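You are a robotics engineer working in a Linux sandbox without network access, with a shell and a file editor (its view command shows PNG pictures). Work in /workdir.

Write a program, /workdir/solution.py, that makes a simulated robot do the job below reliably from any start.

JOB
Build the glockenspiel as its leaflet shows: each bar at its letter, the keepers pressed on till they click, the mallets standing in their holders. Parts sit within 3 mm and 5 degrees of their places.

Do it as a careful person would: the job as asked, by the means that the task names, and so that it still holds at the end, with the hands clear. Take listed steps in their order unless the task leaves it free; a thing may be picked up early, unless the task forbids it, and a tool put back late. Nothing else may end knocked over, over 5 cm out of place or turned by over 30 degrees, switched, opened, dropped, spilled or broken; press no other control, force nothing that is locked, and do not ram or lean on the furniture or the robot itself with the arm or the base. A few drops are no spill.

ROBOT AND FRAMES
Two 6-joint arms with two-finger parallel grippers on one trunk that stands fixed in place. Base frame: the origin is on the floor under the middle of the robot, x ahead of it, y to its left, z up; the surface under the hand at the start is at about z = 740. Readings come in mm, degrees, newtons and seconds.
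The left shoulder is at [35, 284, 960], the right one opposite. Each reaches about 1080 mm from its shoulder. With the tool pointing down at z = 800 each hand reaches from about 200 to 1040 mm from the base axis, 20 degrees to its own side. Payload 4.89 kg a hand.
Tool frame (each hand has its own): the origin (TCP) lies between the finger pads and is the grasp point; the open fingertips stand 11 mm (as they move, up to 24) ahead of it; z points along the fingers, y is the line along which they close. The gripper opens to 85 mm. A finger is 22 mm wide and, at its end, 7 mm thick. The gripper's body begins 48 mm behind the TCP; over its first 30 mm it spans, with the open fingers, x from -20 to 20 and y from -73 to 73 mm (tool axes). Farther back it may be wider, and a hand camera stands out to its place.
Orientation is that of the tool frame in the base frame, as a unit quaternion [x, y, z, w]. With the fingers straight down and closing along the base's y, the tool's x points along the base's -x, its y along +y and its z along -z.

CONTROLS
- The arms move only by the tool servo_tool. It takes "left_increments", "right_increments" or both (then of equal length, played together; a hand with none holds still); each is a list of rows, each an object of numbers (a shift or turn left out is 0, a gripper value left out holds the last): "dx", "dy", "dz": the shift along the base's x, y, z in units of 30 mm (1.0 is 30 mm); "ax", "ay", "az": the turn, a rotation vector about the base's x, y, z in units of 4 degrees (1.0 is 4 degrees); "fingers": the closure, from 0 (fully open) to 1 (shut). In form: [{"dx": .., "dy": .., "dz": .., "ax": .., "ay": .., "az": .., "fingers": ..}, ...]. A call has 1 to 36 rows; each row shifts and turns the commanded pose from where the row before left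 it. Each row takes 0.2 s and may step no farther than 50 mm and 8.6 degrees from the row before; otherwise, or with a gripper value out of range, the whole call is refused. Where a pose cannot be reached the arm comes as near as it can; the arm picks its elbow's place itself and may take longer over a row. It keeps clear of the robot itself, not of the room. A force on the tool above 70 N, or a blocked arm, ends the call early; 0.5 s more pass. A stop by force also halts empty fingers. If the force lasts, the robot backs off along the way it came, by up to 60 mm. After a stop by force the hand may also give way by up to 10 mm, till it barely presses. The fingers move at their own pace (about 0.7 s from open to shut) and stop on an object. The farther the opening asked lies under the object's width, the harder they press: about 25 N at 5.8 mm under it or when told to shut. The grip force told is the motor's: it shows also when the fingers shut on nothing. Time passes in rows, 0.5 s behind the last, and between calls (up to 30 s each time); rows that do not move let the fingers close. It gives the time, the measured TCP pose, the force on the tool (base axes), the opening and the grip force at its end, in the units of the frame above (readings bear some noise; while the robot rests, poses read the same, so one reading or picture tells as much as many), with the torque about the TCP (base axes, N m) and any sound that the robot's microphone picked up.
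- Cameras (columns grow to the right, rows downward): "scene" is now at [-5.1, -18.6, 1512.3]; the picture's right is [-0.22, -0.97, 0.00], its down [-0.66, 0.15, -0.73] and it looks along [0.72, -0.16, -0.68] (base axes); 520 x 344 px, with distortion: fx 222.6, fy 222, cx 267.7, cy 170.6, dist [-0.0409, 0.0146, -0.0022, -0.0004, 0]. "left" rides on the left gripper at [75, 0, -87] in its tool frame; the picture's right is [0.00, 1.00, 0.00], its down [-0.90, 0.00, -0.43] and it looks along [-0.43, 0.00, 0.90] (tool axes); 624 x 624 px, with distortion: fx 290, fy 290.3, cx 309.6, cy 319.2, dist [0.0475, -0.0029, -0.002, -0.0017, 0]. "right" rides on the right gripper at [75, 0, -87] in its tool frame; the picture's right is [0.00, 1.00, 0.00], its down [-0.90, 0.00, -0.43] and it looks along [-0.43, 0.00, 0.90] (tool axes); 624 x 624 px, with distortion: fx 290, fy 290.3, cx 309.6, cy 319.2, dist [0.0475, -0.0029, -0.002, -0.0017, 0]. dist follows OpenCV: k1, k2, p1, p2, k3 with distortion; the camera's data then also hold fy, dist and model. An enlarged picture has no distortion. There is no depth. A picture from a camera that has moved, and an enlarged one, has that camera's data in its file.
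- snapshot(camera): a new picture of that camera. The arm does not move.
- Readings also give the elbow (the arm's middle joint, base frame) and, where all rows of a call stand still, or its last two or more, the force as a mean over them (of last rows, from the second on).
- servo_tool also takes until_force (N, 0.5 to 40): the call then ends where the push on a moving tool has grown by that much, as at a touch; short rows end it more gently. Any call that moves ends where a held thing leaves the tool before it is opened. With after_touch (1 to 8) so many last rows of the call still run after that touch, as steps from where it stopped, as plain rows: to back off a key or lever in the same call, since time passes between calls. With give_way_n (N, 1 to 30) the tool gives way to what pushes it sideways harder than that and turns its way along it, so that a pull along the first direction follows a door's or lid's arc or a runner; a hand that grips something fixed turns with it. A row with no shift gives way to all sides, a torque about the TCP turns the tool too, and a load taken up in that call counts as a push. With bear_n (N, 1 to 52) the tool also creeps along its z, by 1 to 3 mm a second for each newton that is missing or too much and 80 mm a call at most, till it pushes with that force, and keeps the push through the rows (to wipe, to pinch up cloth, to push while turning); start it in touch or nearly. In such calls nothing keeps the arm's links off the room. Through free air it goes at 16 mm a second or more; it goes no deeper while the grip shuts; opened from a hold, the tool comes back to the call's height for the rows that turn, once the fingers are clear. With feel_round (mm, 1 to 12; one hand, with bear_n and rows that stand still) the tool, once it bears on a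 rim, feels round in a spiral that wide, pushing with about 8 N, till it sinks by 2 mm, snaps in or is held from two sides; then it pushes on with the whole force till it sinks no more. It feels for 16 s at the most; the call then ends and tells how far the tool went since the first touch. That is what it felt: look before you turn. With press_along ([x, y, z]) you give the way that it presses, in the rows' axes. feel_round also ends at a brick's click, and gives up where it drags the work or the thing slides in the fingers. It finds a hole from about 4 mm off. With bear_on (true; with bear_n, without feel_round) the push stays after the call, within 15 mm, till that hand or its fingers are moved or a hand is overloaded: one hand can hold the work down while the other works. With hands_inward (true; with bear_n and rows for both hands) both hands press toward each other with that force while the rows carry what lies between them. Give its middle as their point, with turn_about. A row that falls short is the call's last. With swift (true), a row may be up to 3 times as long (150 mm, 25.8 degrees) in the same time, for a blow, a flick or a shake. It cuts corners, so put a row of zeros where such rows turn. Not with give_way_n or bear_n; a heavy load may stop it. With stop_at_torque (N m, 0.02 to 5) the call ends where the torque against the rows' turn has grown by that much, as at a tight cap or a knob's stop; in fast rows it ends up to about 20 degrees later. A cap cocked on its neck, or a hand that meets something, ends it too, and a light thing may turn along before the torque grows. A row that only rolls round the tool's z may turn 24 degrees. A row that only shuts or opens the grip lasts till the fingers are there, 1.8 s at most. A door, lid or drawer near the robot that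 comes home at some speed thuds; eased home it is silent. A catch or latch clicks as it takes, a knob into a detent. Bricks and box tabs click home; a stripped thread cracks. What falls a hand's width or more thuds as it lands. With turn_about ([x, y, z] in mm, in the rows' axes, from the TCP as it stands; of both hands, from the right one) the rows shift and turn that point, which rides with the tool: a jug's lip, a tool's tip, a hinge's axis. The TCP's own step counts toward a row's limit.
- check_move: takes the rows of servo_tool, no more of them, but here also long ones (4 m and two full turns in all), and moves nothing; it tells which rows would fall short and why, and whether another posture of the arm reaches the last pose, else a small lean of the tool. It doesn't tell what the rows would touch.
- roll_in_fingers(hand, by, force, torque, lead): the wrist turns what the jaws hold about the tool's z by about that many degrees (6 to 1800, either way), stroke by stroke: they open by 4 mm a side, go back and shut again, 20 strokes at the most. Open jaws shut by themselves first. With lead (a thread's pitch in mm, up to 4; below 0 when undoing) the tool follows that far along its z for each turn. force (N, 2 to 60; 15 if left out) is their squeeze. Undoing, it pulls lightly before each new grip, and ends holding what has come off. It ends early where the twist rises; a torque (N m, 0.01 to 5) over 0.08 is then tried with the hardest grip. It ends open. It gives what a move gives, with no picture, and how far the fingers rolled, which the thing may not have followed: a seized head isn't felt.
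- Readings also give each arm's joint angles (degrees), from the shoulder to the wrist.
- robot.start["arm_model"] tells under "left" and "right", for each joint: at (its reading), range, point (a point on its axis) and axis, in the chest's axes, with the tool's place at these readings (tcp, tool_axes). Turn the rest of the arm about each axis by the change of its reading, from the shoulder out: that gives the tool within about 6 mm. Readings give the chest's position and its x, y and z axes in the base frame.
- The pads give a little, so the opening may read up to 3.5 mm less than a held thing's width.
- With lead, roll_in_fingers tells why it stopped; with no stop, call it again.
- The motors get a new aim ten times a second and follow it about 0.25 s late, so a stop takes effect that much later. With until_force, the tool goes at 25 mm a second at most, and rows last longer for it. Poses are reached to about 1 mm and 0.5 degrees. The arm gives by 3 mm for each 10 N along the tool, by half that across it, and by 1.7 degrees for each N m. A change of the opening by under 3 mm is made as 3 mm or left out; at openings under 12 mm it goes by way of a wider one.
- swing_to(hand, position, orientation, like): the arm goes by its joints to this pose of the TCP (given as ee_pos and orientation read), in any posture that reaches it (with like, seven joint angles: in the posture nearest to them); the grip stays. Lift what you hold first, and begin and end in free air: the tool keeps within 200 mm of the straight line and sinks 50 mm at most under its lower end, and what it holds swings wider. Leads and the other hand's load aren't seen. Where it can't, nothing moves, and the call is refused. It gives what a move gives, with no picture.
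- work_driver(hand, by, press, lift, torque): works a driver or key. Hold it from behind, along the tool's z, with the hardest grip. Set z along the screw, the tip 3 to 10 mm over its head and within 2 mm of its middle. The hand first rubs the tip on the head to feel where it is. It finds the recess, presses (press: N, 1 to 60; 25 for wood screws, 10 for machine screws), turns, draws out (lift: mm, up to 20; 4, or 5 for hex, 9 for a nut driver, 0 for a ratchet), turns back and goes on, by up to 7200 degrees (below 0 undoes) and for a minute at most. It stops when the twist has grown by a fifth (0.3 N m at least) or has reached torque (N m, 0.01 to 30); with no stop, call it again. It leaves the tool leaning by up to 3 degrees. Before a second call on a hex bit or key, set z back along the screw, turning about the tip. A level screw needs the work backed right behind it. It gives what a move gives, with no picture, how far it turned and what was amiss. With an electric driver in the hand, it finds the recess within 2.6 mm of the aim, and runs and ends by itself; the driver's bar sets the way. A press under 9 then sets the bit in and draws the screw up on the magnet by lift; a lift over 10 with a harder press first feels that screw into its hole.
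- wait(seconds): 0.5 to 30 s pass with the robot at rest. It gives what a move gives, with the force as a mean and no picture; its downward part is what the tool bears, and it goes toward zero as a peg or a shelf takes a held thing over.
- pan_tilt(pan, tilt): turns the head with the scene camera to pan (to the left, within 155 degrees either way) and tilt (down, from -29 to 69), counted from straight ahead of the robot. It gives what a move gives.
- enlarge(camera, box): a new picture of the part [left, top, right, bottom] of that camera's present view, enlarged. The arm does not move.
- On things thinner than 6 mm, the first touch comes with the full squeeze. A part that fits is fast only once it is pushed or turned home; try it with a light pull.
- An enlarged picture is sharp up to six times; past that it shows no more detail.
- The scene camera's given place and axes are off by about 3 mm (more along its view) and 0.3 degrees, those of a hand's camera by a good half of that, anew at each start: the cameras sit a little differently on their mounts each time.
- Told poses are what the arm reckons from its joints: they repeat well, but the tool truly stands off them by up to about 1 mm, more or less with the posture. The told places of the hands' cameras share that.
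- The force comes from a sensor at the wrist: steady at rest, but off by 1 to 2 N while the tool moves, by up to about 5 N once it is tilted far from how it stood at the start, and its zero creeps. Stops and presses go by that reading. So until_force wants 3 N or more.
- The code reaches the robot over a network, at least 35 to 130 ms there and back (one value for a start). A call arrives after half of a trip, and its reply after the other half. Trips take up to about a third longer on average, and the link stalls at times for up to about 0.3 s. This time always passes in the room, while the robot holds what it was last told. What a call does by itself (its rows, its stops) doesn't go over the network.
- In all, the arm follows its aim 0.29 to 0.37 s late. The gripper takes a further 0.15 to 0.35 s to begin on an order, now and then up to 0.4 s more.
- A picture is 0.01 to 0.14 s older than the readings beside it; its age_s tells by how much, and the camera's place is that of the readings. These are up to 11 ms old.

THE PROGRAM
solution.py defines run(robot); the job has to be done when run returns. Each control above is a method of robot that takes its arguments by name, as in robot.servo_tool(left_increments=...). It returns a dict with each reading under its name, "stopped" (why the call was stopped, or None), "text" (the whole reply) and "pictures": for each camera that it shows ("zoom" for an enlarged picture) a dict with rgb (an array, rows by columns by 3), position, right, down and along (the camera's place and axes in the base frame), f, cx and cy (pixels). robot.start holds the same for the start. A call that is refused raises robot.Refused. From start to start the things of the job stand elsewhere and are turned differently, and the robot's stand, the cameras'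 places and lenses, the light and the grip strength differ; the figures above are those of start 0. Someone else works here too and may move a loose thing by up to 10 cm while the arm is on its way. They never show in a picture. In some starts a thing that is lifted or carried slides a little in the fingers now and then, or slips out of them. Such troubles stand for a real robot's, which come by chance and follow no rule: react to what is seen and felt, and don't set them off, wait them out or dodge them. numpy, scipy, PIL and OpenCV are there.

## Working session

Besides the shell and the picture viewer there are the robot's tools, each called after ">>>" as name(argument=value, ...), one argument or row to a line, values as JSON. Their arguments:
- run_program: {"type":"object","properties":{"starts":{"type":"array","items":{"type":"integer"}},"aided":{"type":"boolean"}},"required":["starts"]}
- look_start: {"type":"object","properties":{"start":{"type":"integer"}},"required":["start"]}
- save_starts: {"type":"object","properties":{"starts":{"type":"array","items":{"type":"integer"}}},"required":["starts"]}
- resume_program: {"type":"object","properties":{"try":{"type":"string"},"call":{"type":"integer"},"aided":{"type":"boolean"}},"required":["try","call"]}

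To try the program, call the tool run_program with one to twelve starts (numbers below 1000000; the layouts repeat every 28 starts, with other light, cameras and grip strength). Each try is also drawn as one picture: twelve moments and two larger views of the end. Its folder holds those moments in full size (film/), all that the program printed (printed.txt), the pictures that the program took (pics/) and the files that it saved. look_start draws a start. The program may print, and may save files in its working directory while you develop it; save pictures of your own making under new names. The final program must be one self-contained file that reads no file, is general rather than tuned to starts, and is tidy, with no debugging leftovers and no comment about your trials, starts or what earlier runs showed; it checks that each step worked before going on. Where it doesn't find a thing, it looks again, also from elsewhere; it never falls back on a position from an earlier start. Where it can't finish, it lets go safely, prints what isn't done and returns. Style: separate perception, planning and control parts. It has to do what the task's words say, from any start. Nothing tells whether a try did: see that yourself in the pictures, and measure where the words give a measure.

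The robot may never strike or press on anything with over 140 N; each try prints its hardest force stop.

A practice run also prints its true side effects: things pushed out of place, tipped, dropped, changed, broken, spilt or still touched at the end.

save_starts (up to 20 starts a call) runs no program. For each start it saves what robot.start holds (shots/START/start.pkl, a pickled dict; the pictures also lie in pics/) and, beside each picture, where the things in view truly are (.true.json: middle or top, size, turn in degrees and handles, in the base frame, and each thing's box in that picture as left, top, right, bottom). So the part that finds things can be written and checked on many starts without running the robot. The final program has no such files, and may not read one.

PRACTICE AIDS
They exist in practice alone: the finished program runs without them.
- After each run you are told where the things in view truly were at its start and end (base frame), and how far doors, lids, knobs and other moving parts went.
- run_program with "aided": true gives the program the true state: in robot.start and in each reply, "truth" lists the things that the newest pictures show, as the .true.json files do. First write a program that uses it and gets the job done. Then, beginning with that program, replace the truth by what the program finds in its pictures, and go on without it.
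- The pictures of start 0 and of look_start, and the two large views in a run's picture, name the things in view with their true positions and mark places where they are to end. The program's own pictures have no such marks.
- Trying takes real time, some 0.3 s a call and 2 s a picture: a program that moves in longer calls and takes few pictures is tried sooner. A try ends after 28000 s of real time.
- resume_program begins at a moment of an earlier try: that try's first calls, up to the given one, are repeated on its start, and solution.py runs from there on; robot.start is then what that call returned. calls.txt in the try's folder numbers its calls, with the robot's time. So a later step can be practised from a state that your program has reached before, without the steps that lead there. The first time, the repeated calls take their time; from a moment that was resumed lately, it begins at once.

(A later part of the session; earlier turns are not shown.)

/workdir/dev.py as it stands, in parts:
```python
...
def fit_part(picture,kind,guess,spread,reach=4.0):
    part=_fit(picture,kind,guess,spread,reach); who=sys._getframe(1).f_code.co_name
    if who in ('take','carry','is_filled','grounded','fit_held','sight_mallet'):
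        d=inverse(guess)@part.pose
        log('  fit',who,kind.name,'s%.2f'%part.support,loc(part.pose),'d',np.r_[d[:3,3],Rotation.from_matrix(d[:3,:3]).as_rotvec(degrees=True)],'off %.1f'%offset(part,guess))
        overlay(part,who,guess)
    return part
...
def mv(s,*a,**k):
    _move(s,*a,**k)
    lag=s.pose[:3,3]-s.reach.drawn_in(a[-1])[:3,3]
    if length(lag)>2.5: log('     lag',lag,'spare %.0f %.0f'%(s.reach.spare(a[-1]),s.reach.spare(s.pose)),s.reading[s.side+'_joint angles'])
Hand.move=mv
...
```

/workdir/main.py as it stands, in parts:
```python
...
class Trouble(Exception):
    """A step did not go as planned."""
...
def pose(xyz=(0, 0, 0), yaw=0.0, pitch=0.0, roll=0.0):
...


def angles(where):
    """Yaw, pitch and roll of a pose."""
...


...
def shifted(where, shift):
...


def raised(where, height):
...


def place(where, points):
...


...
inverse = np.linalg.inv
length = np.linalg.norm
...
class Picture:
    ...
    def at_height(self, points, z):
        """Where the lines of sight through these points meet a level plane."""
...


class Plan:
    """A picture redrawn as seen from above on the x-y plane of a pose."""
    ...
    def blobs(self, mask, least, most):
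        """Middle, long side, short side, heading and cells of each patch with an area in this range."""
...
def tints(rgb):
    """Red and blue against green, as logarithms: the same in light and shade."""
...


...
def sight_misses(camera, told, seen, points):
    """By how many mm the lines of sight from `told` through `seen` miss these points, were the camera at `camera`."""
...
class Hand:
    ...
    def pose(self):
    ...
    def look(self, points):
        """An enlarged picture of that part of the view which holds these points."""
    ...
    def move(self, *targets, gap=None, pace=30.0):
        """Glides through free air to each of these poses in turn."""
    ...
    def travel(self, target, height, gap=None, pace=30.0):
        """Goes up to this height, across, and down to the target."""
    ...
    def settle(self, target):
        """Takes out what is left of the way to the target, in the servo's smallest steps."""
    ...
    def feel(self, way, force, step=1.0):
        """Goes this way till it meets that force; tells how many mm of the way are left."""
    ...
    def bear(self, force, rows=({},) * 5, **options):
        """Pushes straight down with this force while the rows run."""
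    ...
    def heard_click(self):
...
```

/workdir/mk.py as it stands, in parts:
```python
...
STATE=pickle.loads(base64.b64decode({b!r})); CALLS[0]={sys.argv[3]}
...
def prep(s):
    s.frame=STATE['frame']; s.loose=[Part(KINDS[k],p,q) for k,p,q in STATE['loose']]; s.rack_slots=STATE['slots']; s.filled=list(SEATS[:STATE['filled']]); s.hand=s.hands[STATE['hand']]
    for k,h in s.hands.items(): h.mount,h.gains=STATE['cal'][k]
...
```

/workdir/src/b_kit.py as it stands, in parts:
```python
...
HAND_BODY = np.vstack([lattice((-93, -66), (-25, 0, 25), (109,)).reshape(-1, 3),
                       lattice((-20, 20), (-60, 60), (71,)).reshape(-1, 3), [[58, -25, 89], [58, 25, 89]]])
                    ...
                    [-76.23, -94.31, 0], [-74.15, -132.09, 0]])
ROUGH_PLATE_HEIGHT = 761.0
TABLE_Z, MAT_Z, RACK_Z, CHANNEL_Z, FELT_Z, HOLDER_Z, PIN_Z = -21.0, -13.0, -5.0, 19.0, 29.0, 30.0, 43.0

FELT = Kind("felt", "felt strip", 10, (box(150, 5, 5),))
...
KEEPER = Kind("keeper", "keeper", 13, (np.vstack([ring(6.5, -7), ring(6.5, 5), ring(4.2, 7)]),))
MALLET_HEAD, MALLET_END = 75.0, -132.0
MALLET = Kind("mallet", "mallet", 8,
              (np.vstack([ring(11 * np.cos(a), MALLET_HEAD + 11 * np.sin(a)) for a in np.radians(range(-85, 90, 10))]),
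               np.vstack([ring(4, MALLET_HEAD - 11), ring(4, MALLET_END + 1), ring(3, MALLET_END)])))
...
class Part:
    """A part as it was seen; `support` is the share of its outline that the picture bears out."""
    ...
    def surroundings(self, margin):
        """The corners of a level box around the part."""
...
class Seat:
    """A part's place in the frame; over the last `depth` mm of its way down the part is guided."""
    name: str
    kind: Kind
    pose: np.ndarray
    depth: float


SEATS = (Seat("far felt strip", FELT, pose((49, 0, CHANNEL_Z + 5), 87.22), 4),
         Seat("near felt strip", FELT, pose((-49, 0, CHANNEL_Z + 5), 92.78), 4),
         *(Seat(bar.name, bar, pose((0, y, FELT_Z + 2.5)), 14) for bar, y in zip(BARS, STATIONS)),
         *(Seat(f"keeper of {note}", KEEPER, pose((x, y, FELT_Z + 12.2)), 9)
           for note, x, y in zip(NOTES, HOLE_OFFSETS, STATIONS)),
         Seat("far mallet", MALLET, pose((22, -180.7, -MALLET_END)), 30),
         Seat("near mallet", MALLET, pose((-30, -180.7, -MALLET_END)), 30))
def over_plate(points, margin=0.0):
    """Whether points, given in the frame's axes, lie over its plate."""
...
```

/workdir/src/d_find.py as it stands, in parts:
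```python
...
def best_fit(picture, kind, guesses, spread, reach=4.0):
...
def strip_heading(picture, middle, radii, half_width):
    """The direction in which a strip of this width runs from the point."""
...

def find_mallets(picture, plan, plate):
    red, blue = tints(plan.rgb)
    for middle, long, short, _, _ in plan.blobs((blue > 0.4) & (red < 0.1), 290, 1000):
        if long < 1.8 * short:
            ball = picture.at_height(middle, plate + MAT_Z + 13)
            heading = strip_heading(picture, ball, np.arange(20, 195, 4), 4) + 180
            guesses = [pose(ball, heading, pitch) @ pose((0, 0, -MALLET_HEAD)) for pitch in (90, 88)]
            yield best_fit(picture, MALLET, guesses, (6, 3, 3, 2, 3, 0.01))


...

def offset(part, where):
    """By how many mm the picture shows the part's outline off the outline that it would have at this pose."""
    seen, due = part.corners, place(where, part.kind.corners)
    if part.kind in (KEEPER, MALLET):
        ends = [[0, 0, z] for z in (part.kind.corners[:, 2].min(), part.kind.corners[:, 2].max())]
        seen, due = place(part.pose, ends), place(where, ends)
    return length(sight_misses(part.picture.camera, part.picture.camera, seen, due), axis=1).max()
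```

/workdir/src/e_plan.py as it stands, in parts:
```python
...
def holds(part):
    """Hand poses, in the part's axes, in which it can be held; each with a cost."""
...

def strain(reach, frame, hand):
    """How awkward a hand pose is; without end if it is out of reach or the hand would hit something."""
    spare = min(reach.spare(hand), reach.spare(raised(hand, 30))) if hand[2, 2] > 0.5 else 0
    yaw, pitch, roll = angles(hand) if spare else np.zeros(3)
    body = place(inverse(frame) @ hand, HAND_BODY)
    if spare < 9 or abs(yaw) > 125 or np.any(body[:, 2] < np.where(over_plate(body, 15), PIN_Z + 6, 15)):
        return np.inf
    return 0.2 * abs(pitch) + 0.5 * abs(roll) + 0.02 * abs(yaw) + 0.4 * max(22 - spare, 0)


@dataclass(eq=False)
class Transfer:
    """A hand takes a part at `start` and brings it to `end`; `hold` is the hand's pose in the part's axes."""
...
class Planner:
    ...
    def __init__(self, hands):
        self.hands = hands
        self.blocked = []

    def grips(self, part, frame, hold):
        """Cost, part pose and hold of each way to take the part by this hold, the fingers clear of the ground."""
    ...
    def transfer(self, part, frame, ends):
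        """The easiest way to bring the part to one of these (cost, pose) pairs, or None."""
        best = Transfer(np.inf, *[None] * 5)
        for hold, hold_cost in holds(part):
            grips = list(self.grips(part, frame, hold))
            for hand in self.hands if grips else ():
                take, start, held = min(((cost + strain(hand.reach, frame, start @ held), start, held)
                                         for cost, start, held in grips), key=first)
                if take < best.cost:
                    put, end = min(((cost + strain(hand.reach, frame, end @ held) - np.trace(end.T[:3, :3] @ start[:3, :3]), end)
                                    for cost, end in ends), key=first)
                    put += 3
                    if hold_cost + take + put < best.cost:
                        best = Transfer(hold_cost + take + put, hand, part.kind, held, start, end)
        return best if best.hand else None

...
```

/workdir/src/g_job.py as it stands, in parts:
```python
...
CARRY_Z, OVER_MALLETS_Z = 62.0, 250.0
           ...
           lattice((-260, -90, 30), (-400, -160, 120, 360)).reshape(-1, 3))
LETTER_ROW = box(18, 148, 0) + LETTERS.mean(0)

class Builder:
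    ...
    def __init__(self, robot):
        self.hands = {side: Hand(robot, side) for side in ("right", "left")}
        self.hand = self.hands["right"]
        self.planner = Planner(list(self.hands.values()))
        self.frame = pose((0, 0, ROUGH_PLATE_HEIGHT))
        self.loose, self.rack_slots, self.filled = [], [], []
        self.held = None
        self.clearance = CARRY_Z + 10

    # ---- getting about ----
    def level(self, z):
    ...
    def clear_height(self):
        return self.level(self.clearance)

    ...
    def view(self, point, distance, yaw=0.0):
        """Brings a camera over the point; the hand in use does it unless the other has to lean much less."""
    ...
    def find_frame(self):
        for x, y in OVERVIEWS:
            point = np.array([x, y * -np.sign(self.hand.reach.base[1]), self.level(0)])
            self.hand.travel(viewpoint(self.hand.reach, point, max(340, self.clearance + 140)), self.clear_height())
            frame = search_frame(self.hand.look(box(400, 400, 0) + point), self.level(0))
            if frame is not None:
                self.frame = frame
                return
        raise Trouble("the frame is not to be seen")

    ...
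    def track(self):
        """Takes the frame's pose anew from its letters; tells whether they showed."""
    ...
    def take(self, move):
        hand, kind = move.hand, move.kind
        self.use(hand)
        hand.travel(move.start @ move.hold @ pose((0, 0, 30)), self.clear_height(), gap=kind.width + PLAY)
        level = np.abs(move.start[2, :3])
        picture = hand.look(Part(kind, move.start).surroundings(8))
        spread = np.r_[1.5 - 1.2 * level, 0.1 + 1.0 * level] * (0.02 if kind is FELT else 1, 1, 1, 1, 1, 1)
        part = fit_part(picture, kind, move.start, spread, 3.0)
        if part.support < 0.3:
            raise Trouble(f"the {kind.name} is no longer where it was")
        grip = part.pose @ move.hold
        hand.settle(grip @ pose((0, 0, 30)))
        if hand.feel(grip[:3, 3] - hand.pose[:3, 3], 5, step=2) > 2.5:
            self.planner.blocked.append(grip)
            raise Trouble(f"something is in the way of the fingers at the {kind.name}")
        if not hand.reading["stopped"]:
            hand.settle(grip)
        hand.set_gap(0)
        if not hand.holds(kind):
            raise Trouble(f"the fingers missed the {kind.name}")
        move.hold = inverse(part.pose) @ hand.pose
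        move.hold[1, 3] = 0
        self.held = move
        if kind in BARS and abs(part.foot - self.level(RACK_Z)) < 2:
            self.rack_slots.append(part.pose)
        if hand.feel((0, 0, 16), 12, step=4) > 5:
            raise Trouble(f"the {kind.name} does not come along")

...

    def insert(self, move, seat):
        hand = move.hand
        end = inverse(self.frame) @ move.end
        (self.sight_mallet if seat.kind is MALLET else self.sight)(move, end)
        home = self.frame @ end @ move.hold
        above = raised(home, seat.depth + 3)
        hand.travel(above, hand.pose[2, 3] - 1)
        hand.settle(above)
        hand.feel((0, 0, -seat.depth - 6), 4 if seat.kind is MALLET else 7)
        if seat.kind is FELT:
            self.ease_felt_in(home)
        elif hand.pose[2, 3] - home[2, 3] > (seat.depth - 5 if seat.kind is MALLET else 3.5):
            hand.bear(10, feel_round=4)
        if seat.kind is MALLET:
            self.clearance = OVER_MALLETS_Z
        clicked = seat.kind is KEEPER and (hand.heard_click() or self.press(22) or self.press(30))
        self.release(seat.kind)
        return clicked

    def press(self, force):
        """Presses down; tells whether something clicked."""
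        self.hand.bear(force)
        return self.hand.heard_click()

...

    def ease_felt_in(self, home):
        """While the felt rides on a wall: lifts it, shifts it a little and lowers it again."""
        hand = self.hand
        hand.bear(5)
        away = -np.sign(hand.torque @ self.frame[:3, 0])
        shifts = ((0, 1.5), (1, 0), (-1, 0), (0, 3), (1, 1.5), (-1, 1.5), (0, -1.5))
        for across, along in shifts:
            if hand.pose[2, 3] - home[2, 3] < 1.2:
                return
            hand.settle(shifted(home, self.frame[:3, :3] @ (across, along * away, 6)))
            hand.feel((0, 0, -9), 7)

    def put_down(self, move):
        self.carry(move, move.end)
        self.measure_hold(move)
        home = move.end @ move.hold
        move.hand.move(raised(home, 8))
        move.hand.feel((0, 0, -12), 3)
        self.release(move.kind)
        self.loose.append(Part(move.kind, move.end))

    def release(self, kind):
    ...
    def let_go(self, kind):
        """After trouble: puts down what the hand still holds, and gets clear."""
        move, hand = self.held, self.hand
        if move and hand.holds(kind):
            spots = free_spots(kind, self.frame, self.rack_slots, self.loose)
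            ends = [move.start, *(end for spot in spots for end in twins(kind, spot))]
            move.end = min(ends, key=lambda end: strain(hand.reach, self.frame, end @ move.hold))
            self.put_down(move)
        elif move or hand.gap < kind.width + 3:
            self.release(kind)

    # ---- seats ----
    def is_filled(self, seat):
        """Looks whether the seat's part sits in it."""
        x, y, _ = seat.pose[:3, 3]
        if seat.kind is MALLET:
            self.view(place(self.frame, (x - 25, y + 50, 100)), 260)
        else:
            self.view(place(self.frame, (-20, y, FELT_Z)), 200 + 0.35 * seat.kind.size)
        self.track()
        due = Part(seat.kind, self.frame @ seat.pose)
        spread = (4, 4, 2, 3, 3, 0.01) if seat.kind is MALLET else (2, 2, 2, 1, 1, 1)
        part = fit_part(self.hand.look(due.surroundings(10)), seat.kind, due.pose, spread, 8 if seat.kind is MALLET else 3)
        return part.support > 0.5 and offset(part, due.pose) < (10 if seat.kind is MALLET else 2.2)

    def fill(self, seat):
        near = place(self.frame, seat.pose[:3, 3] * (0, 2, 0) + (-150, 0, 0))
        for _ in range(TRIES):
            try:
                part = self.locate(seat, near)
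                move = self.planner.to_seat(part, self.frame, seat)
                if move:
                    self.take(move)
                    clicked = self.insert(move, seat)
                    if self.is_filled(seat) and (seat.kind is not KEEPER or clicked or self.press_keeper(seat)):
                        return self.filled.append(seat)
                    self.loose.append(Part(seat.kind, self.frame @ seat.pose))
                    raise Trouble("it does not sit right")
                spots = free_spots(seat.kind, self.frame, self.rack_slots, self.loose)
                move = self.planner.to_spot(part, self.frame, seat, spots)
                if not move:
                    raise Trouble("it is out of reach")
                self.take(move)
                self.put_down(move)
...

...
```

View /workdir/v/a.png

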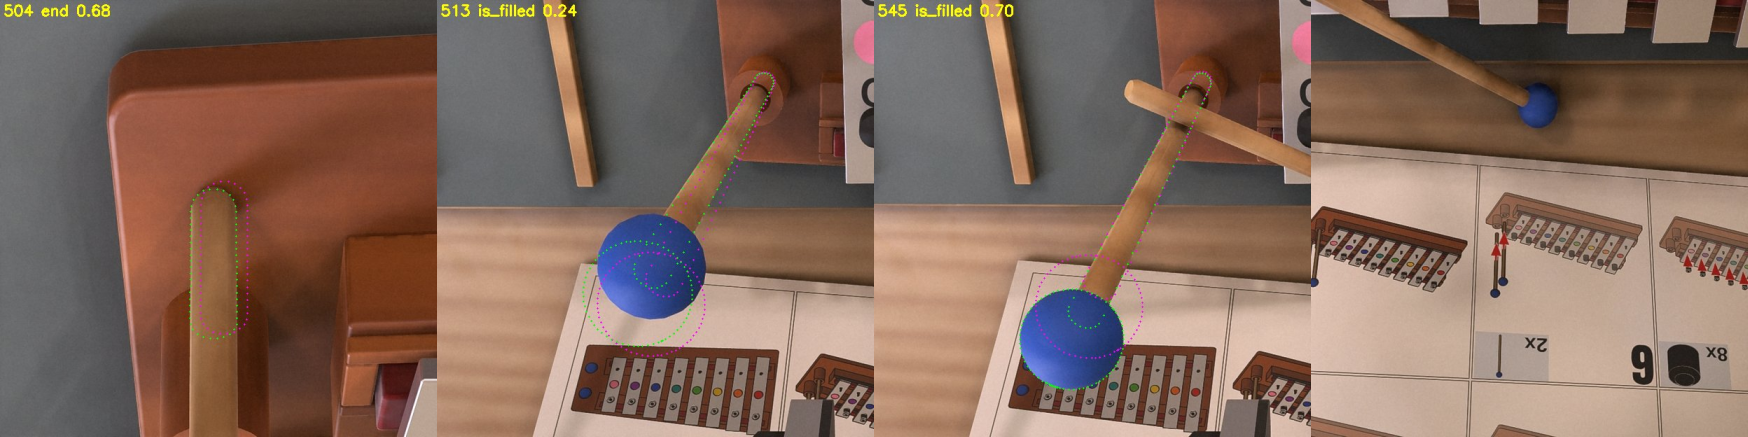

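```bash
cd /workdir && python3 - <<'EOF'
def sub(f,a,b):
    s=open(f).read(); assert s.count(a)>=1,(f,a); open(f,'w').write(s.replace(a,b))
f='src/b_kit.py'
sub(f,'''    """A part's place in the frame; over the last `depth` mm of its way down the part is guided."""
    name: str
    kind: Kind
    pose: np.ndarray
    depth: float
''','''    """A part's place in the frame. It is guided over the last `depth` mm, and is in once it lacks only `slack`."""
    name: str
    kind: Kind
    pose: np.ndarray
    depth: float
    slack: float
''')
sub(f,'87.22), 4)','87.22), 4, 1.5)'); sub(f,'92.78), 4)','92.78), 4, 1.5)')
sub(f,'FELT_Z + 2.5)), 14)','FELT_Z + 2.5)), 14, 3.5)'); sub(f,'12.2)), 9)','12.2)), 9, 4)')
sub(f,'-MALLET_END)), 30)','-MALLET_END)), 30, 8)')
sub(f,'''ROUGH_PLATE_HEIGHT = 761.0
''','''ROUGH_PLATE_HEIGHT = 761.0
LEAFLET_X = 170.0
''')
f='src/d_find.py'
sub(f,'''def find_mallets(picture, plan, plate):
    red, blue = tints(plan.rgb)
    for middle, long, short, _, _ in plan.blobs((blue > 0.4) & (red < 0.1), 290, 1000):
        if long < 1.8 * short:
            ball = picture.at_height(middle, plate + MAT_Z + 13)
            heading = strip_heading(picture, ball, np.arange(20, 195, 4), 4) + 180
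            guesses = [pose(ball, heading, pitch) @ pose((0, 0, -MALLET_HEAD)) for pitch in (90, 88)]
            yield best_fit(picture, MALLET, guesses, (6, 3, 3, 2, 3, 0.01))
''','''def find_balls(plan, most):
    red, blue = tints(plan.rgb)
    return [middle for middle, long, short, _, _ in plan.blobs((blue > 0.4) & (red < 0.1), 270, most) if long < 1.8 * short]


def find_mallets(picture, plan, plate):
    for middle in find_balls(plan, 1000):
        ball = picture.at_height(middle, plate + MAT_Z + 13)
        heading = strip_heading(picture, ball, np.arange(20, 195, 4), 4) + 180
        guesses = [pose(ball, heading, pitch) @ pose((0, 0, -MALLET_HEAD)) for pitch in (90, 88)]
        yield best_fit(picture, MALLET, guesses, (6, 3, 3, 2, 3, 0.01))
''')
s=open(f).read(); a=s.index('def offset(part')
s=s[:a]+'''def offset(part, where):
    """By how many mm the picture shows the part's outline off the outline that it would have at this pose."""
    points = [[0, 0, -7], [0, 0, 7]] if part.kind is KEEPER else part.kind.corners
    camera = part.picture.camera
    return length(sight_misses(camera, camera, place(part.pose, points), place(where, points)), axis=1).max()


def sits(picture, kind, where):
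    """Whether the picture shows a part at this pose; a mallet may lean a little in its holder."""
    if kind is MALLET:
        head = where @ pose((0, 0, MALLET_HEAD))
        return any(length(ball - head[:3, 3]) < 18 for ball in find_balls(Plan(picture, head, 35, 35, 0.5), 600))
    part = fit_part(picture, kind, where, (2, 2, 2, 1, 1, 1), 3)
    return part.support > 0.5 and offset(part, where) < 2.2
'''
open(f,'w').write(s)
f='src/e_plan.py'
s=open(f).read(); a=s.index('def strain('); b=s.index('@dataclass(eq=False)\nclass Transfer')
s=s[:a]+s[b:]
s=s.replace('''        self.blocked = []

''','''        self.blocked, self.balls = [], []

    def strain(self, hand, frame, where):
        """How awkward a pose is for the hand; without end if it is out of reach or the hand would hit something."""
        spare = min(hand.reach.spare(where), hand.reach.spare(raised(where, 30))) if where[2, 2] > 0.5 else 0
        if spare < 9:
            return np.inf
        yaw, pitch, roll = angles(where)
        local = inverse(frame) @ where
        body = place(local, HAND_BODY)
        hits = np.any(body[:, 2] < np.where(over_plate(body, 15), PIN_Z + 6, 15)) or np.any(body[:, 0] > LEAFLET_X)
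        for x, y, z in place(inverse(local), np.reshape(self.balls, (-1, 3))):
            hits |= -120 < x < 80 and abs(y) < 95 and z > -20
        if hits or abs(yaw) > 125:
            return np.inf
        return 0.2 * abs(pitch) + 0.5 * abs(roll) + 0.02 * abs(yaw) + 0.4 * max(22 - spare, 0)

''')
s=s.replace('strain(hand.reach, frame,','self.strain(hand, frame,')
open(f,'w').write(s)
f='src/g_job.py'
s=open(f).read()
s=s.replace('strain(hand.reach, self.frame,','self.planner.strain(hand, self.frame,')
s=s.replace('''        self.clearance = CARRY_Z + 10
''','').replace('return self.level(self.clearance)','return self.level(OVER_MALLETS_Z if self.planner.balls else CARRY_Z + 10)')
s=s.replace('max(340, self.clearance + 140)','390 if self.planner.balls else 340')
a=s.index('    def insert(self'); b=s.index('    def press(self')
s=s[:a]+'''    def lower(self, seat, home):
        """Lowers the held part into its seat, feeling for the way in; tells whether it went in."""
        hand, above = self.hand, raised(home, seat.depth + 3)
        hand.travel(above, hand.pose[2, 3] - 1)
        on_pins = seat.kind not in (FELT, MALLET)
        for shift in PECKS[:1] if on_pins else PECKS * ((1, 1.5, 0) if seat.kind is FELT else 2):
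            self.check_grip(seat.kind)
            if hand.pose[2, 3] < above[2, 3] - 5:
                hand.move(raised(hand.pose, above[2, 3] - hand.pose[2, 3]))
            hand.settle(shifted(above, self.frame[:3, :3] @ shift))
            hand.feel((0, 0, -seat.depth - 6), 4 if seat.kind is MALLET else 7)
            if on_pins and hand.pose[2, 3] - home[2, 3] > seat.slack:
                hand.bear(10, feel_round=4)
            if hand.pose[2, 3] - home[2, 3] < seat.slack:
                return True
        return False

    def insert(self, move, seat):
        """Puts the held part into its seat and lets go; tells whether it clicked."""
        end = inverse(self.frame) @ move.end
        for _ in range(3):
            (self.sight_mallet if seat.kind is MALLET else self.sight)(move, end)
            if self.lower(seat, self.frame @ end @ move.hold):
                break
        else:
            raise Trouble("it does not go in")
        if seat.kind is MALLET:
            self.planner.balls.append(place(seat.pose, (0, 0, MALLET_HEAD)))
        clicked = seat.kind is KEEPER and (self.hand.heard_click() or self.press(22) or self.press(30))
        self.release(seat.kind)
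        return clicked

'''+s[b:]
a=s.index('    def ease_felt_in'); b=s.index('    def put_down')
s=s[:a]+s[b:]
s=s.replace('''        if not hand.holds(kind):
            raise Trouble(f"the {kind.name} slipped out of the fingers")
''','''        self.check_grip(kind)

    def check_grip(self, kind):
        if not self.hand.holds(kind):
            raise Trouble(f"the {kind.name} slipped out of the fingers")
''')
a=s.index('    def is_filled'); b=s.index('    def fill(')
s=s[:a]+'''    def is_filled(self, seat):
        """Looks, if need be from two places, whether the seat's part sits in it."""
        x, y, _ = seat.pose[:3, 3]
        for aside in (0, -1 if y > 0 else 1):
            if seat.kind is MALLET:
                self.view(place(self.frame, (x - 25, y + 50 - 30 * aside, 100)), 260)
            else:
                self.view(place(self.frame, (-25, y + 50 * aside, FELT_Z)), 200 + 0.35 * seat.kind.size)
            self.track()
            due = Part(seat.kind, self.frame @ seat.pose)
            if sits(self.hand.look(due.surroundings(20 if seat.kind is MALLET else 10)), seat.kind, due.pose):
                return True
        return False

'''+s[b:]
s=s.replace('''LETTER_ROW =''','''PECKS = np.array([(x, y, 0) for x, y in ((0, 0), (0, 1), (0, -1), (1, 0), (-1, 0), (0, 2), (0, -2),
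                                         (1, 1), (-1, 1), (1, -1), (-1, -1))])
LETTER_ROW =''')
open(f,'w').write(s)
sub('dev.py',"'is_filled','grounded'","'sits','grounded'")
sub('dev.py',"    if length(lag)>2.5:","    if length(lag)>2.5 and sys._getframe(1).f_code.co_name!='release':")
sub('mk.py',"s.hand=s.hands[STATE['hand']]","s.hand=s.hands[STATE['hand']]; s.planner.balls=[place(q.pose,(0,0,75)) for q in s.filled if q.kind is MALLET]")
EOF
python3 mk.py e0.py && python3 -c "import main"
```

```text
(no output)
```

>>> run_program(
  starts=[8,11,26,18,2,5],
  aided=true,
)

```text
start 8: the program ran to its end; ended at 1061 s after 795 calls; force stops 0; side effects: none; picture: runs/020_start8/film.png
truly, at the start (base frame, mm): felt strip middle [813.0, -64.0, 753.0], turned -90.0 degrees; mallet middle [702.0, -43.0, 761.0], turned 0.0 degrees; felt strip middle [776.0, -64.0, 753.0], turned -90.0 degrees; mallet middle [737.0, -75.0, 761.0], turned 180.0 degrees; low c note bar middle [879.0, 223.0, 758.0], turned 0.0 degrees; d note bar middle [936.0, -351.0, 758.0], turned 0.0 degrees; e note bar middle [993.0, 223.0, 758.0], turned 0.0 degrees; f note bar middle [822.0, -351.0, 758.0], turned 0.0 degrees; g note bar middle [822.0, 223.0, 758.0], turned 0.0 degrees; a note bar middle [993.0, -351.0, 758.0], turned 0.0 degrees; b note bar middle [936.0, 223.0, 758.0], turned 0.0 degrees; high c note bar middle [879.0, -351.0, 758.0], turned 0.0 degrees; rubber keeper middle [745.0, 85.0, 755.0], turned -8.0 degrees; rubber keeper middle [780.0, -268.0, 755.0], turned 104.0 degrees; rubber keeper middle [718.0, 194.0, 755.0], turned -90.0 degrees; rubber keeper middle [764.0, 262.0, 755.0], turned -72.0 degrees
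truly, at the end (base frame, mm): felt strip middle [811.0, -63.0, 753.0], turned -90.0 degrees; mallet middle [703.0, -43.0, 761.0], turned 0.0 degrees; felt strip middle [991.0, -44.0, 785.0], turned -93.0 degrees; mallet middle [738.0, -75.0, 761.0], turned 180.0 degrees; low c note bar middle [880.0, 223.0, 758.0], turned 0.0 degrees; d note bar middle [937.0, -351.0, 758.0], turned 0.0 degrees; e note bar middle [994.0, 223.0, 758.0], turned 0.0 degrees; f note bar middle [823.0, -351.0, 758.0], turned 0.0 degrees; g note bar middle [823.0, 223.0, 758.0], turned 0.0 degrees; a note bar middle [994.0, -351.0, 758.0], turned 0.0 degrees; b note bar middle [937.0, 223.0, 758.0], turned 0.0 degrees; high c note bar middle [880.0, -351.0, 758.0], turned 0.0 degrees; rubber keeper middle [746.0, 85.0, 755.0], turned -8.0 degrees; rubber keeper middle [781.0, -268.0, 755.0], turned 104.0 degrees; rubber keeper middle [719.0, 194.0, 755.0], turned -90.0 degrees; rubber keeper middle [719.0, -322.0, 755.0], turned -90.0 degrees
far felt strip: it does not sit right
far felt strip: it is out of reach
far felt strip: the right hand does not get to its place
far felt strip: it does not go in
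far felt strip: it does not go in
far felt strip: the right hand was stopped on its way
far felt strip: the right hand does not get to its place
Stopped: the far felt strip could not be put in
Not done: far felt strip, near felt strip, low C bar, D bar, E bar, F bar, G bar, A bar, B bar, high C bar, keeper of low C, keeper of D, keeper of E, keeper of F, keeper of G, keeper of A, keeper of B, keeper of high C, far mallet, near mallet

start 11: the program ran to its end; ended at 295 s after 168 calls; force stops 0; side effects: none; picture: runs/020_start11/film.png
truly, at the start (base frame, mm): felt strip middle [813.0, -214.0, 753.0], turned -90.0 degrees; mallet middle [702.0, -193.0, 761.0], turned 0.0 degrees; felt strip middle [776.0, -214.0, 753.0], turned -90.0 degrees; mallet middle [737.0, -225.0, 761.0], turned -180.0 degrees; low c note bar middle [879.0, 73.0, 758.0], turned 0.0 degrees; d note bar middle [936.0, -501.0, 758.0], turned 0.0 degrees; e note bar middle [993.0, 73.0, 758.0], turned 0.0 degrees; f note bar middle [822.0, -501.0, 758.0], turned 0.0 degrees; g note bar middle [822.0, 73.0, 758.0], turned 0.0 degrees; a note bar middle [993.0, -501.0, 758.0], turned 0.0 degrees; b note bar middle [936.0, 73.0, 758.0], turned 0.0 degrees; high c note bar middle [879.0, -501.0, 758.0], turned 0.0 degrees; rubber keeper middle [737.0, -1.0, 755.0], turned 32.0 degrees; rubber keeper middle [718.0, 44.0, 755.0], turned -90.0 degrees; rubber keeper middle [718.0, -472.0, 755.0], turned -90.0 degrees; rubber keeper middle [758.0, 87.0, 755.0], turned -90.0 degrees
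truly, at the end (base frame, mm): felt strip middle [892.0, -196.0, 785.0], turned -87.0 degrees; mallet middle [702.0, -193.0, 761.0], turned 0.0 degrees; felt strip middle [990.0, -194.0, 785.0], turned -93.0 degrees; mallet middle [737.0, -225.0, 761.0], turned -180.0 degrees; low c note bar middle [941.0, -61.0, 792.0], turned -90.0 degrees; d note bar middle [941.0, -100.0, 792.0], turned 90.0 degrees; e note bar middle [993.0, 73.0, 758.0], turned 0.0 degrees; f note bar middle [822.0, -501.0, 758.0], turned 0.0 degrees; g note bar middle [822.0, 73.0, 758.0], turned 0.0 degrees; a note bar middle [993.0, -501.0, 758.0], turned 0.0 degrees; b note bar middle [936.0, 73.0, 758.0], turned 0.0 degrees; high c note bar middle [879.0, -501.0, 758.0], turned 0.0 degrees; rubber keeper middle [737.0, -1.0, 755.0], turned 32.0 degrees; rubber keeper middle [718.0, 44.0, 755.0], turned -90.0 degrees; rubber keeper middle [758.0, 87.0, 755.0], turned -90.0 degrees; rubber keeper middle [719.0, 109.0, 755.0], turned -148.0 degrees
E bar: it is out of reach
E bar: it is out of reach
E bar: it is out of reach
E bar: it is out of reach
E bar: it is out of reach
E bar: it is out of reach
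E bar: it is out of reach
Stopped: the E bar could not be put in
Not done: E bar, F bar, G bar, A bar, B bar, high C bar, keeper of low C, keeper of D, keeper of E, keeper of F, keeper of G, keeper of A, keeper of B, keeper of high C, far mallet, near mallet

start 26: the program ran to its end; ended at 1101 s after 596 calls; force stops 0; side effects: none; picture: runs/020_start26/film.png
truly, at the start (base frame, mm): felt strip middle [813.0, -164.0, 753.0], turned -90.0 degrees; mallet middle [702.0, -143.0, 761.0], turned 0.0 degrees; felt strip middle [776.0, -164.0, 753.0], turned -90.0 degrees; mallet middle [737.0, -175.0, 761.0], turned 180.0 degrees; low c note bar middle [879.0, 123.0, 758.0], turned 0.0 degrees; d note bar middle [936.0, -451.0, 758.0], turned 0.0 degrees; e note bar middle [993.0, 123.0, 758.0], turned 0.0 degrees; f note bar middle [822.0, -451.0, 758.0], turned 0.0 degrees; g note bar middle [822.0, 123.0, 758.0], turned 0.0 degrees; a note bar middle [993.0, -451.0, 758.0], turned 0.0 degrees; b note bar middle [936.0, 123.0, 758.0], turned 0.0 degrees; high c note bar middle [879.0, -451.0, 758.0], turned 0.0 degrees; rubber keeper middle [737.0, -10.0, 755.0], turned 66.0 degrees; rubber keeper middle [758.0, -379.0, 755.0], turned -90.0 degrees; rubber keeper middle [718.0, 94.0, 755.0], turned -90.0 degrees; rubber keeper middle [705.0, -442.0, 755.0], turned 176.0 degrees
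truly, at the end (base frame, mm): felt strip middle [892.0, -144.0, 785.0], turned -87.0 degrees; mallet middle [960.0, -328.0, 869.0], turned 16.0 degrees; felt strip middle [991.0, -145.0, 785.0], turned -93.0 degrees; mallet middle [912.0, -326.0, 869.0], turned 164.0 degrees; low c note bar middle [941.0, -11.0, 792.0], turned 90.0 degrees; d note bar middle [941.0, -50.0, 792.0], turned 90.0 degrees; e note bar middle [941.0, -87.0, 792.0], turned 90.0 degrees; f note bar middle [942.0, -126.0, 792.0], turned 90.0 degrees; g note bar middle [941.0, -164.0, 792.0], turned -90.0 degrees; a note bar middle [941.0, -201.0, 792.0], turned 90.0 degrees; b note bar middle [941.0, -239.0, 792.0], turned 90.0 degrees; high c note bar middle [942.0, -278.0, 792.0], turned 90.0 degrees; rubber keeper middle [983.0, -50.0, 802.0], turned 67.0 degrees; rubber keeper middle [981.0, -88.0, 802.0], turned -75.0 degrees; rubber keeper middle [985.0, -12.0, 802.0], turned 128.0 degrees; rubber keeper middle [973.0, -240.0, 802.0], turned -90.0 degrees
keeper of high C: no keeper is to be seen
The glockenspiel is built.

start 18: the program ran to its end; ended at 317 s after 186 calls; force stops 0; side effects: none; picture: runs/020_start18/film.png
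truly, at the start (base frame, mm): felt strip middle [810.0, -237.0, 753.0], turned 92.0 degrees; mallet middle [702.0, -193.0, 761.0], turned 0.0 degrees; felt strip middle [776.0, -214.0, 753.0], turned -90.0 degrees; mallet middle [737.0, -225.0, 761.0], turned 180.0 degrees; low c note bar middle [879.0, 73.0, 758.0], turned 0.0 degrees; d note bar middle [936.0, -501.0, 758.0], turned 0.0 degrees; e note bar middle [993.0, 73.0, 758.0], turned 0.0 degrees; f note bar middle [822.0, -501.0, 758.0], turned 0.0 degrees; g note bar middle [822.0, 73.0, 758.0], turned 0.0 degrees; a note bar middle [993.0, -501.0, 758.0], turned 0.0 degrees; b note bar middle [936.0, 73.0, 758.0], turned 0.0 degrees; high c note bar middle [879.0, -501.0, 758.0], turned 0.0 degrees; rubber keeper middle [758.0, 1.0, 755.0], turned -90.0 degrees; rubber keeper middle [769.0, -456.0, 755.0], turned -78.0 degrees; rubber keeper middle [709.0, 70.0, 755.0], turned 122.0 degrees; rubber keeper middle [718.0, -472.0, 755.0], turned -90.0 degrees
truly, at the end (base frame, mm): felt strip middle [892.0, -195.0, 785.0], turned 93.0 degrees; mallet middle [702.0, -193.0, 761.0], turned 0.0 degrees; felt strip middle [991.0, -196.0, 785.0], turned -93.0 degrees; mallet middle [737.0, -225.0, 761.0], turned 180.0 degrees; low c note bar middle [940.0, -62.0, 792.0], turned -90.0 degrees; d note bar middle [941.0, -100.0, 792.0], turned 90.0 degrees; e note bar middle [993.0, 73.0, 758.0], turned 0.0 degrees; f note bar middle [822.0, -501.0, 758.0], turned 0.0 degrees; g note bar middle [822.0, 73.0, 758.0], turned 0.0 degrees; a note bar middle [993.0, -501.0, 758.0], turned 0.0 degrees; b note bar middle [936.0, 73.0, 758.0], turned 0.0 degrees; high c note bar middle [879.0, -501.0, 758.0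], turned 0.0 degrees; rubber keeper middle [758.0, 1.0, 755.0], turned -90.0 degrees; rubber keeper middle [709.0, 70.0, 755.0], turned 122.0 degrees; rubber keeper middle [758.0, 87.0, 755.0], turned -90.0 degrees; rubber keeper middle [718.0, 130.0, 755.0], turned -90.0 degrees
low C bar: the right hand was stopped on its way
E bar: it is out of reach
E bar: it is out of reach
E bar: it is out of reach
E bar: it is out of reach
E bar: it is out of reach
E bar: it is out of reach
E bar: it is out of reach
Stopped: the E bar could not be put in
Not done: E bar, F bar, G bar, A bar, B bar, high C bar, keeper of low C, keeper of D, keeper of E, keeper of F, keeper of G, keeper of A, keeper of B, keeper of high C, far mallet, near mallet

start 2: the program ran to its end; ended at 281 s after 161 calls; force stops 0; side effects: none; picture: runs/020_start2/film.png
truly, at the start (base frame, mm): felt strip middle [763.0, -114.0, 753.0], turned -90.0 degrees; mallet middle [652.0, -93.0, 761.0], turned 0.0 degrees; felt strip middle [726.0, -114.0, 753.0], turned -90.0 degrees; mallet middle [687.0, -125.0, 761.0], turned 180.0 degrees; low c note bar middle [829.0, 173.0, 758.0], turned 0.0 degrees; d note bar middle [886.0, -401.0, 758.0], turned 0.0 degrees; e note bar middle [943.0, 173.0, 758.0], turned 0.0 degrees; f note bar middle [772.0, -401.0, 758.0], turned 0.0 degrees; g note bar middle [772.0, 173.0, 758.0], turned 0.0 degrees; a note bar middle [943.0, -401.0, 758.0], turned 0.0 degrees; b note bar middle [886.0, 173.0, 758.0], turned 0.0 degrees; high c note bar middle [829.0, -401.0, 758.0], turned 0.0 degrees; rubber keeper middle [691.0, 24.0, 755.0], turned -157.0 degrees; rubber keeper middle [708.0, -329.0, 755.0], turned -90.0 degrees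; rubber keeper middle [668.0, 144.0, 755.0], turned -90.0 degrees; rubber keeper middle [668.0, -372.0, 755.0], turned -90.0 degrees
truly, at the end (base frame, mm): felt strip middle [761.0, -116.0, 753.0], turned 90.0 degrees; mallet middle [652.0, -93.0, 761.0], turned 0.0 degrees; felt strip middle [726.0, -114.0, 753.0], turned -90.0 degrees; mallet middle [687.0, -125.0, 761.0], turned 180.0 degrees; low c note bar middle [829.0, 173.0, 758.0], turned 0.0 degrees; d note bar middle [886.0, -401.0, 758.0], turned 0.0 degrees; e note bar middle [943.0, 173.0, 758.0], turned 0.0 degrees; f note bar middle [772.0, -401.0, 758.0], turned 0.0 degrees; g note bar middle [772.0, 173.0, 758.0], turned 0.0 degrees; a note bar middle [943.0, -401.0, 758.0], turned 0.0 degrees; b note bar middle [886.0, 173.0, 758.0], turned 0.0 degrees; high c note bar middle [829.0, -401.0, 758.0], turned 0.0 degrees; rubber keeper middle [691.0, 24.0, 755.0], turned -157.0 degrees; rubber keeper middle [708.0, -329.0, 755.0], turned -90.0 degrees; rubber keeper middle [668.0, 144.0, 755.0], turned -90.0 degrees; rubber keeper middle [668.0, -372.0, 755.0], turned -90.0 degrees
far felt strip: the frame's letters do not show
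far felt strip: the frame's letters do not show
far felt strip: the frame's letters do not show
far felt strip: the frame's letters do not show
far felt strip: the frame's letters do not show
far felt strip: the frame's letters do not show
far felt strip: the frame's letters do not show
Stopped: the far felt strip could not be put in
Not done: far felt strip, near felt strip, low C bar, D bar, E bar, F bar, G bar, A bar, B bar, high C bar, keeper of low C, keeper of D, keeper of E, keeper of F, keeper of G, keeper of A, keeper of B, keeper of high C, far mallet, near mallet

start 5: the program ran to its end; ended at 681 s after 460 calls; force stops 0; side effects: none; picture: runs/020_start5/film.png
truly, at the start (base frame, mm): felt strip middle [813.0, -164.0, 753.0], turned -90.0 degrees; mallet middle [702.0, -143.0, 761.0], turned 0.0 degrees; felt strip middle [776.0, -164.0, 753.0], turned -90.0 degrees; mallet middle [737.0, -175.0, 761.0], turned 180.0 degrees; low c note bar middle [879.0, 123.0, 758.0], turned 0.0 degrees; d note bar middle [936.0, -451.0, 758.0], turned 0.0 degrees; e note bar middle [993.0, 123.0, 758.0], turned 0.0 degrees; f note bar middle [822.0, -451.0, 758.0], turned 0.0 degrees; g note bar middle [822.0, 123.0, 758.0], turned 0.0 degrees; a note bar middle [993.0, -451.0, 758.0], turned 0.0 degrees; b note bar middle [936.0, 123.0, 758.0], turned 0.0 degrees; high c note bar middle [879.0, -451.0, 758.0], turned 0.0 degrees; rubber keeper middle [752.0, 72.0, 755.0], turned 129.0 degrees; rubber keeper middle [769.0, -404.0, 755.0], turned 175.0 degrees; rubber keeper middle [709.0, 120.0, 755.0], turned -98.0 degrees; rubber keeper middle [718.0, -422.0, 755.0], turned -90.0 degrees
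truly, at the end (base frame, mm): felt strip middle [811.0, -164.0, 753.0], turned 90.0 degrees; mallet middle [703.0, -143.0, 761.0], turned 0.0 degrees; felt strip middle [991.0, -145.0, 785.0], turned -93.0 degrees; mallet middle [738.0, -175.0, 761.0], turned 180.0 degrees; low c note bar middle [879.0, 123.0, 758.0], turned 0.0 degrees; d note bar middle [936.0, -451.0, 758.0], turned 0.0 degrees; e note bar middle [993.0, 123.0, 758.0], turned 0.0 degrees; f note bar middle [822.0, -451.0, 758.0], turned 0.0 degrees; g note bar middle [822.0, 123.0, 758.0], turned 0.0 degrees; a note bar middle [993.0, -451.0, 758.0], turned 0.0 degrees; b note bar middle [936.0, 123.0, 758.0], turned 0.0 degrees; high c note bar middle [879.0, -451.0, 758.0], turned 0.0 degrees; rubber keeper middle [752.0, 72.0, 755.0], turned 129.0 degrees; rubber keeper middle [769.0, -404.0, 755.0], turned 175.0 degrees; rubber keeper middle [709.0, 120.0, 755.0], turned -98.0 degrees; rubber keeper middle [718.0, -422.0, 755.0], turned -90.0 degrees
far felt strip: it does not sit right
far felt strip: it is out of reach
far felt strip: the right hand does not get to its place
far felt strip: the frame's letters do not show
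far felt strip: the right hand does not get to its place
far felt strip: the frame's letters do not show
far felt strip: the frame's letters do not show
Stopped: the far felt strip could not be put in
Not done: far felt strip, near felt strip, low C bar, D bar, E bar, F bar, G bar, A bar, B bar, high C bar, keeper of low C, keeper of D, keeper of E, keeper of F, keeper of G, keeper of A, keeper of B, keeper of high C, far mallet, near mallet
```

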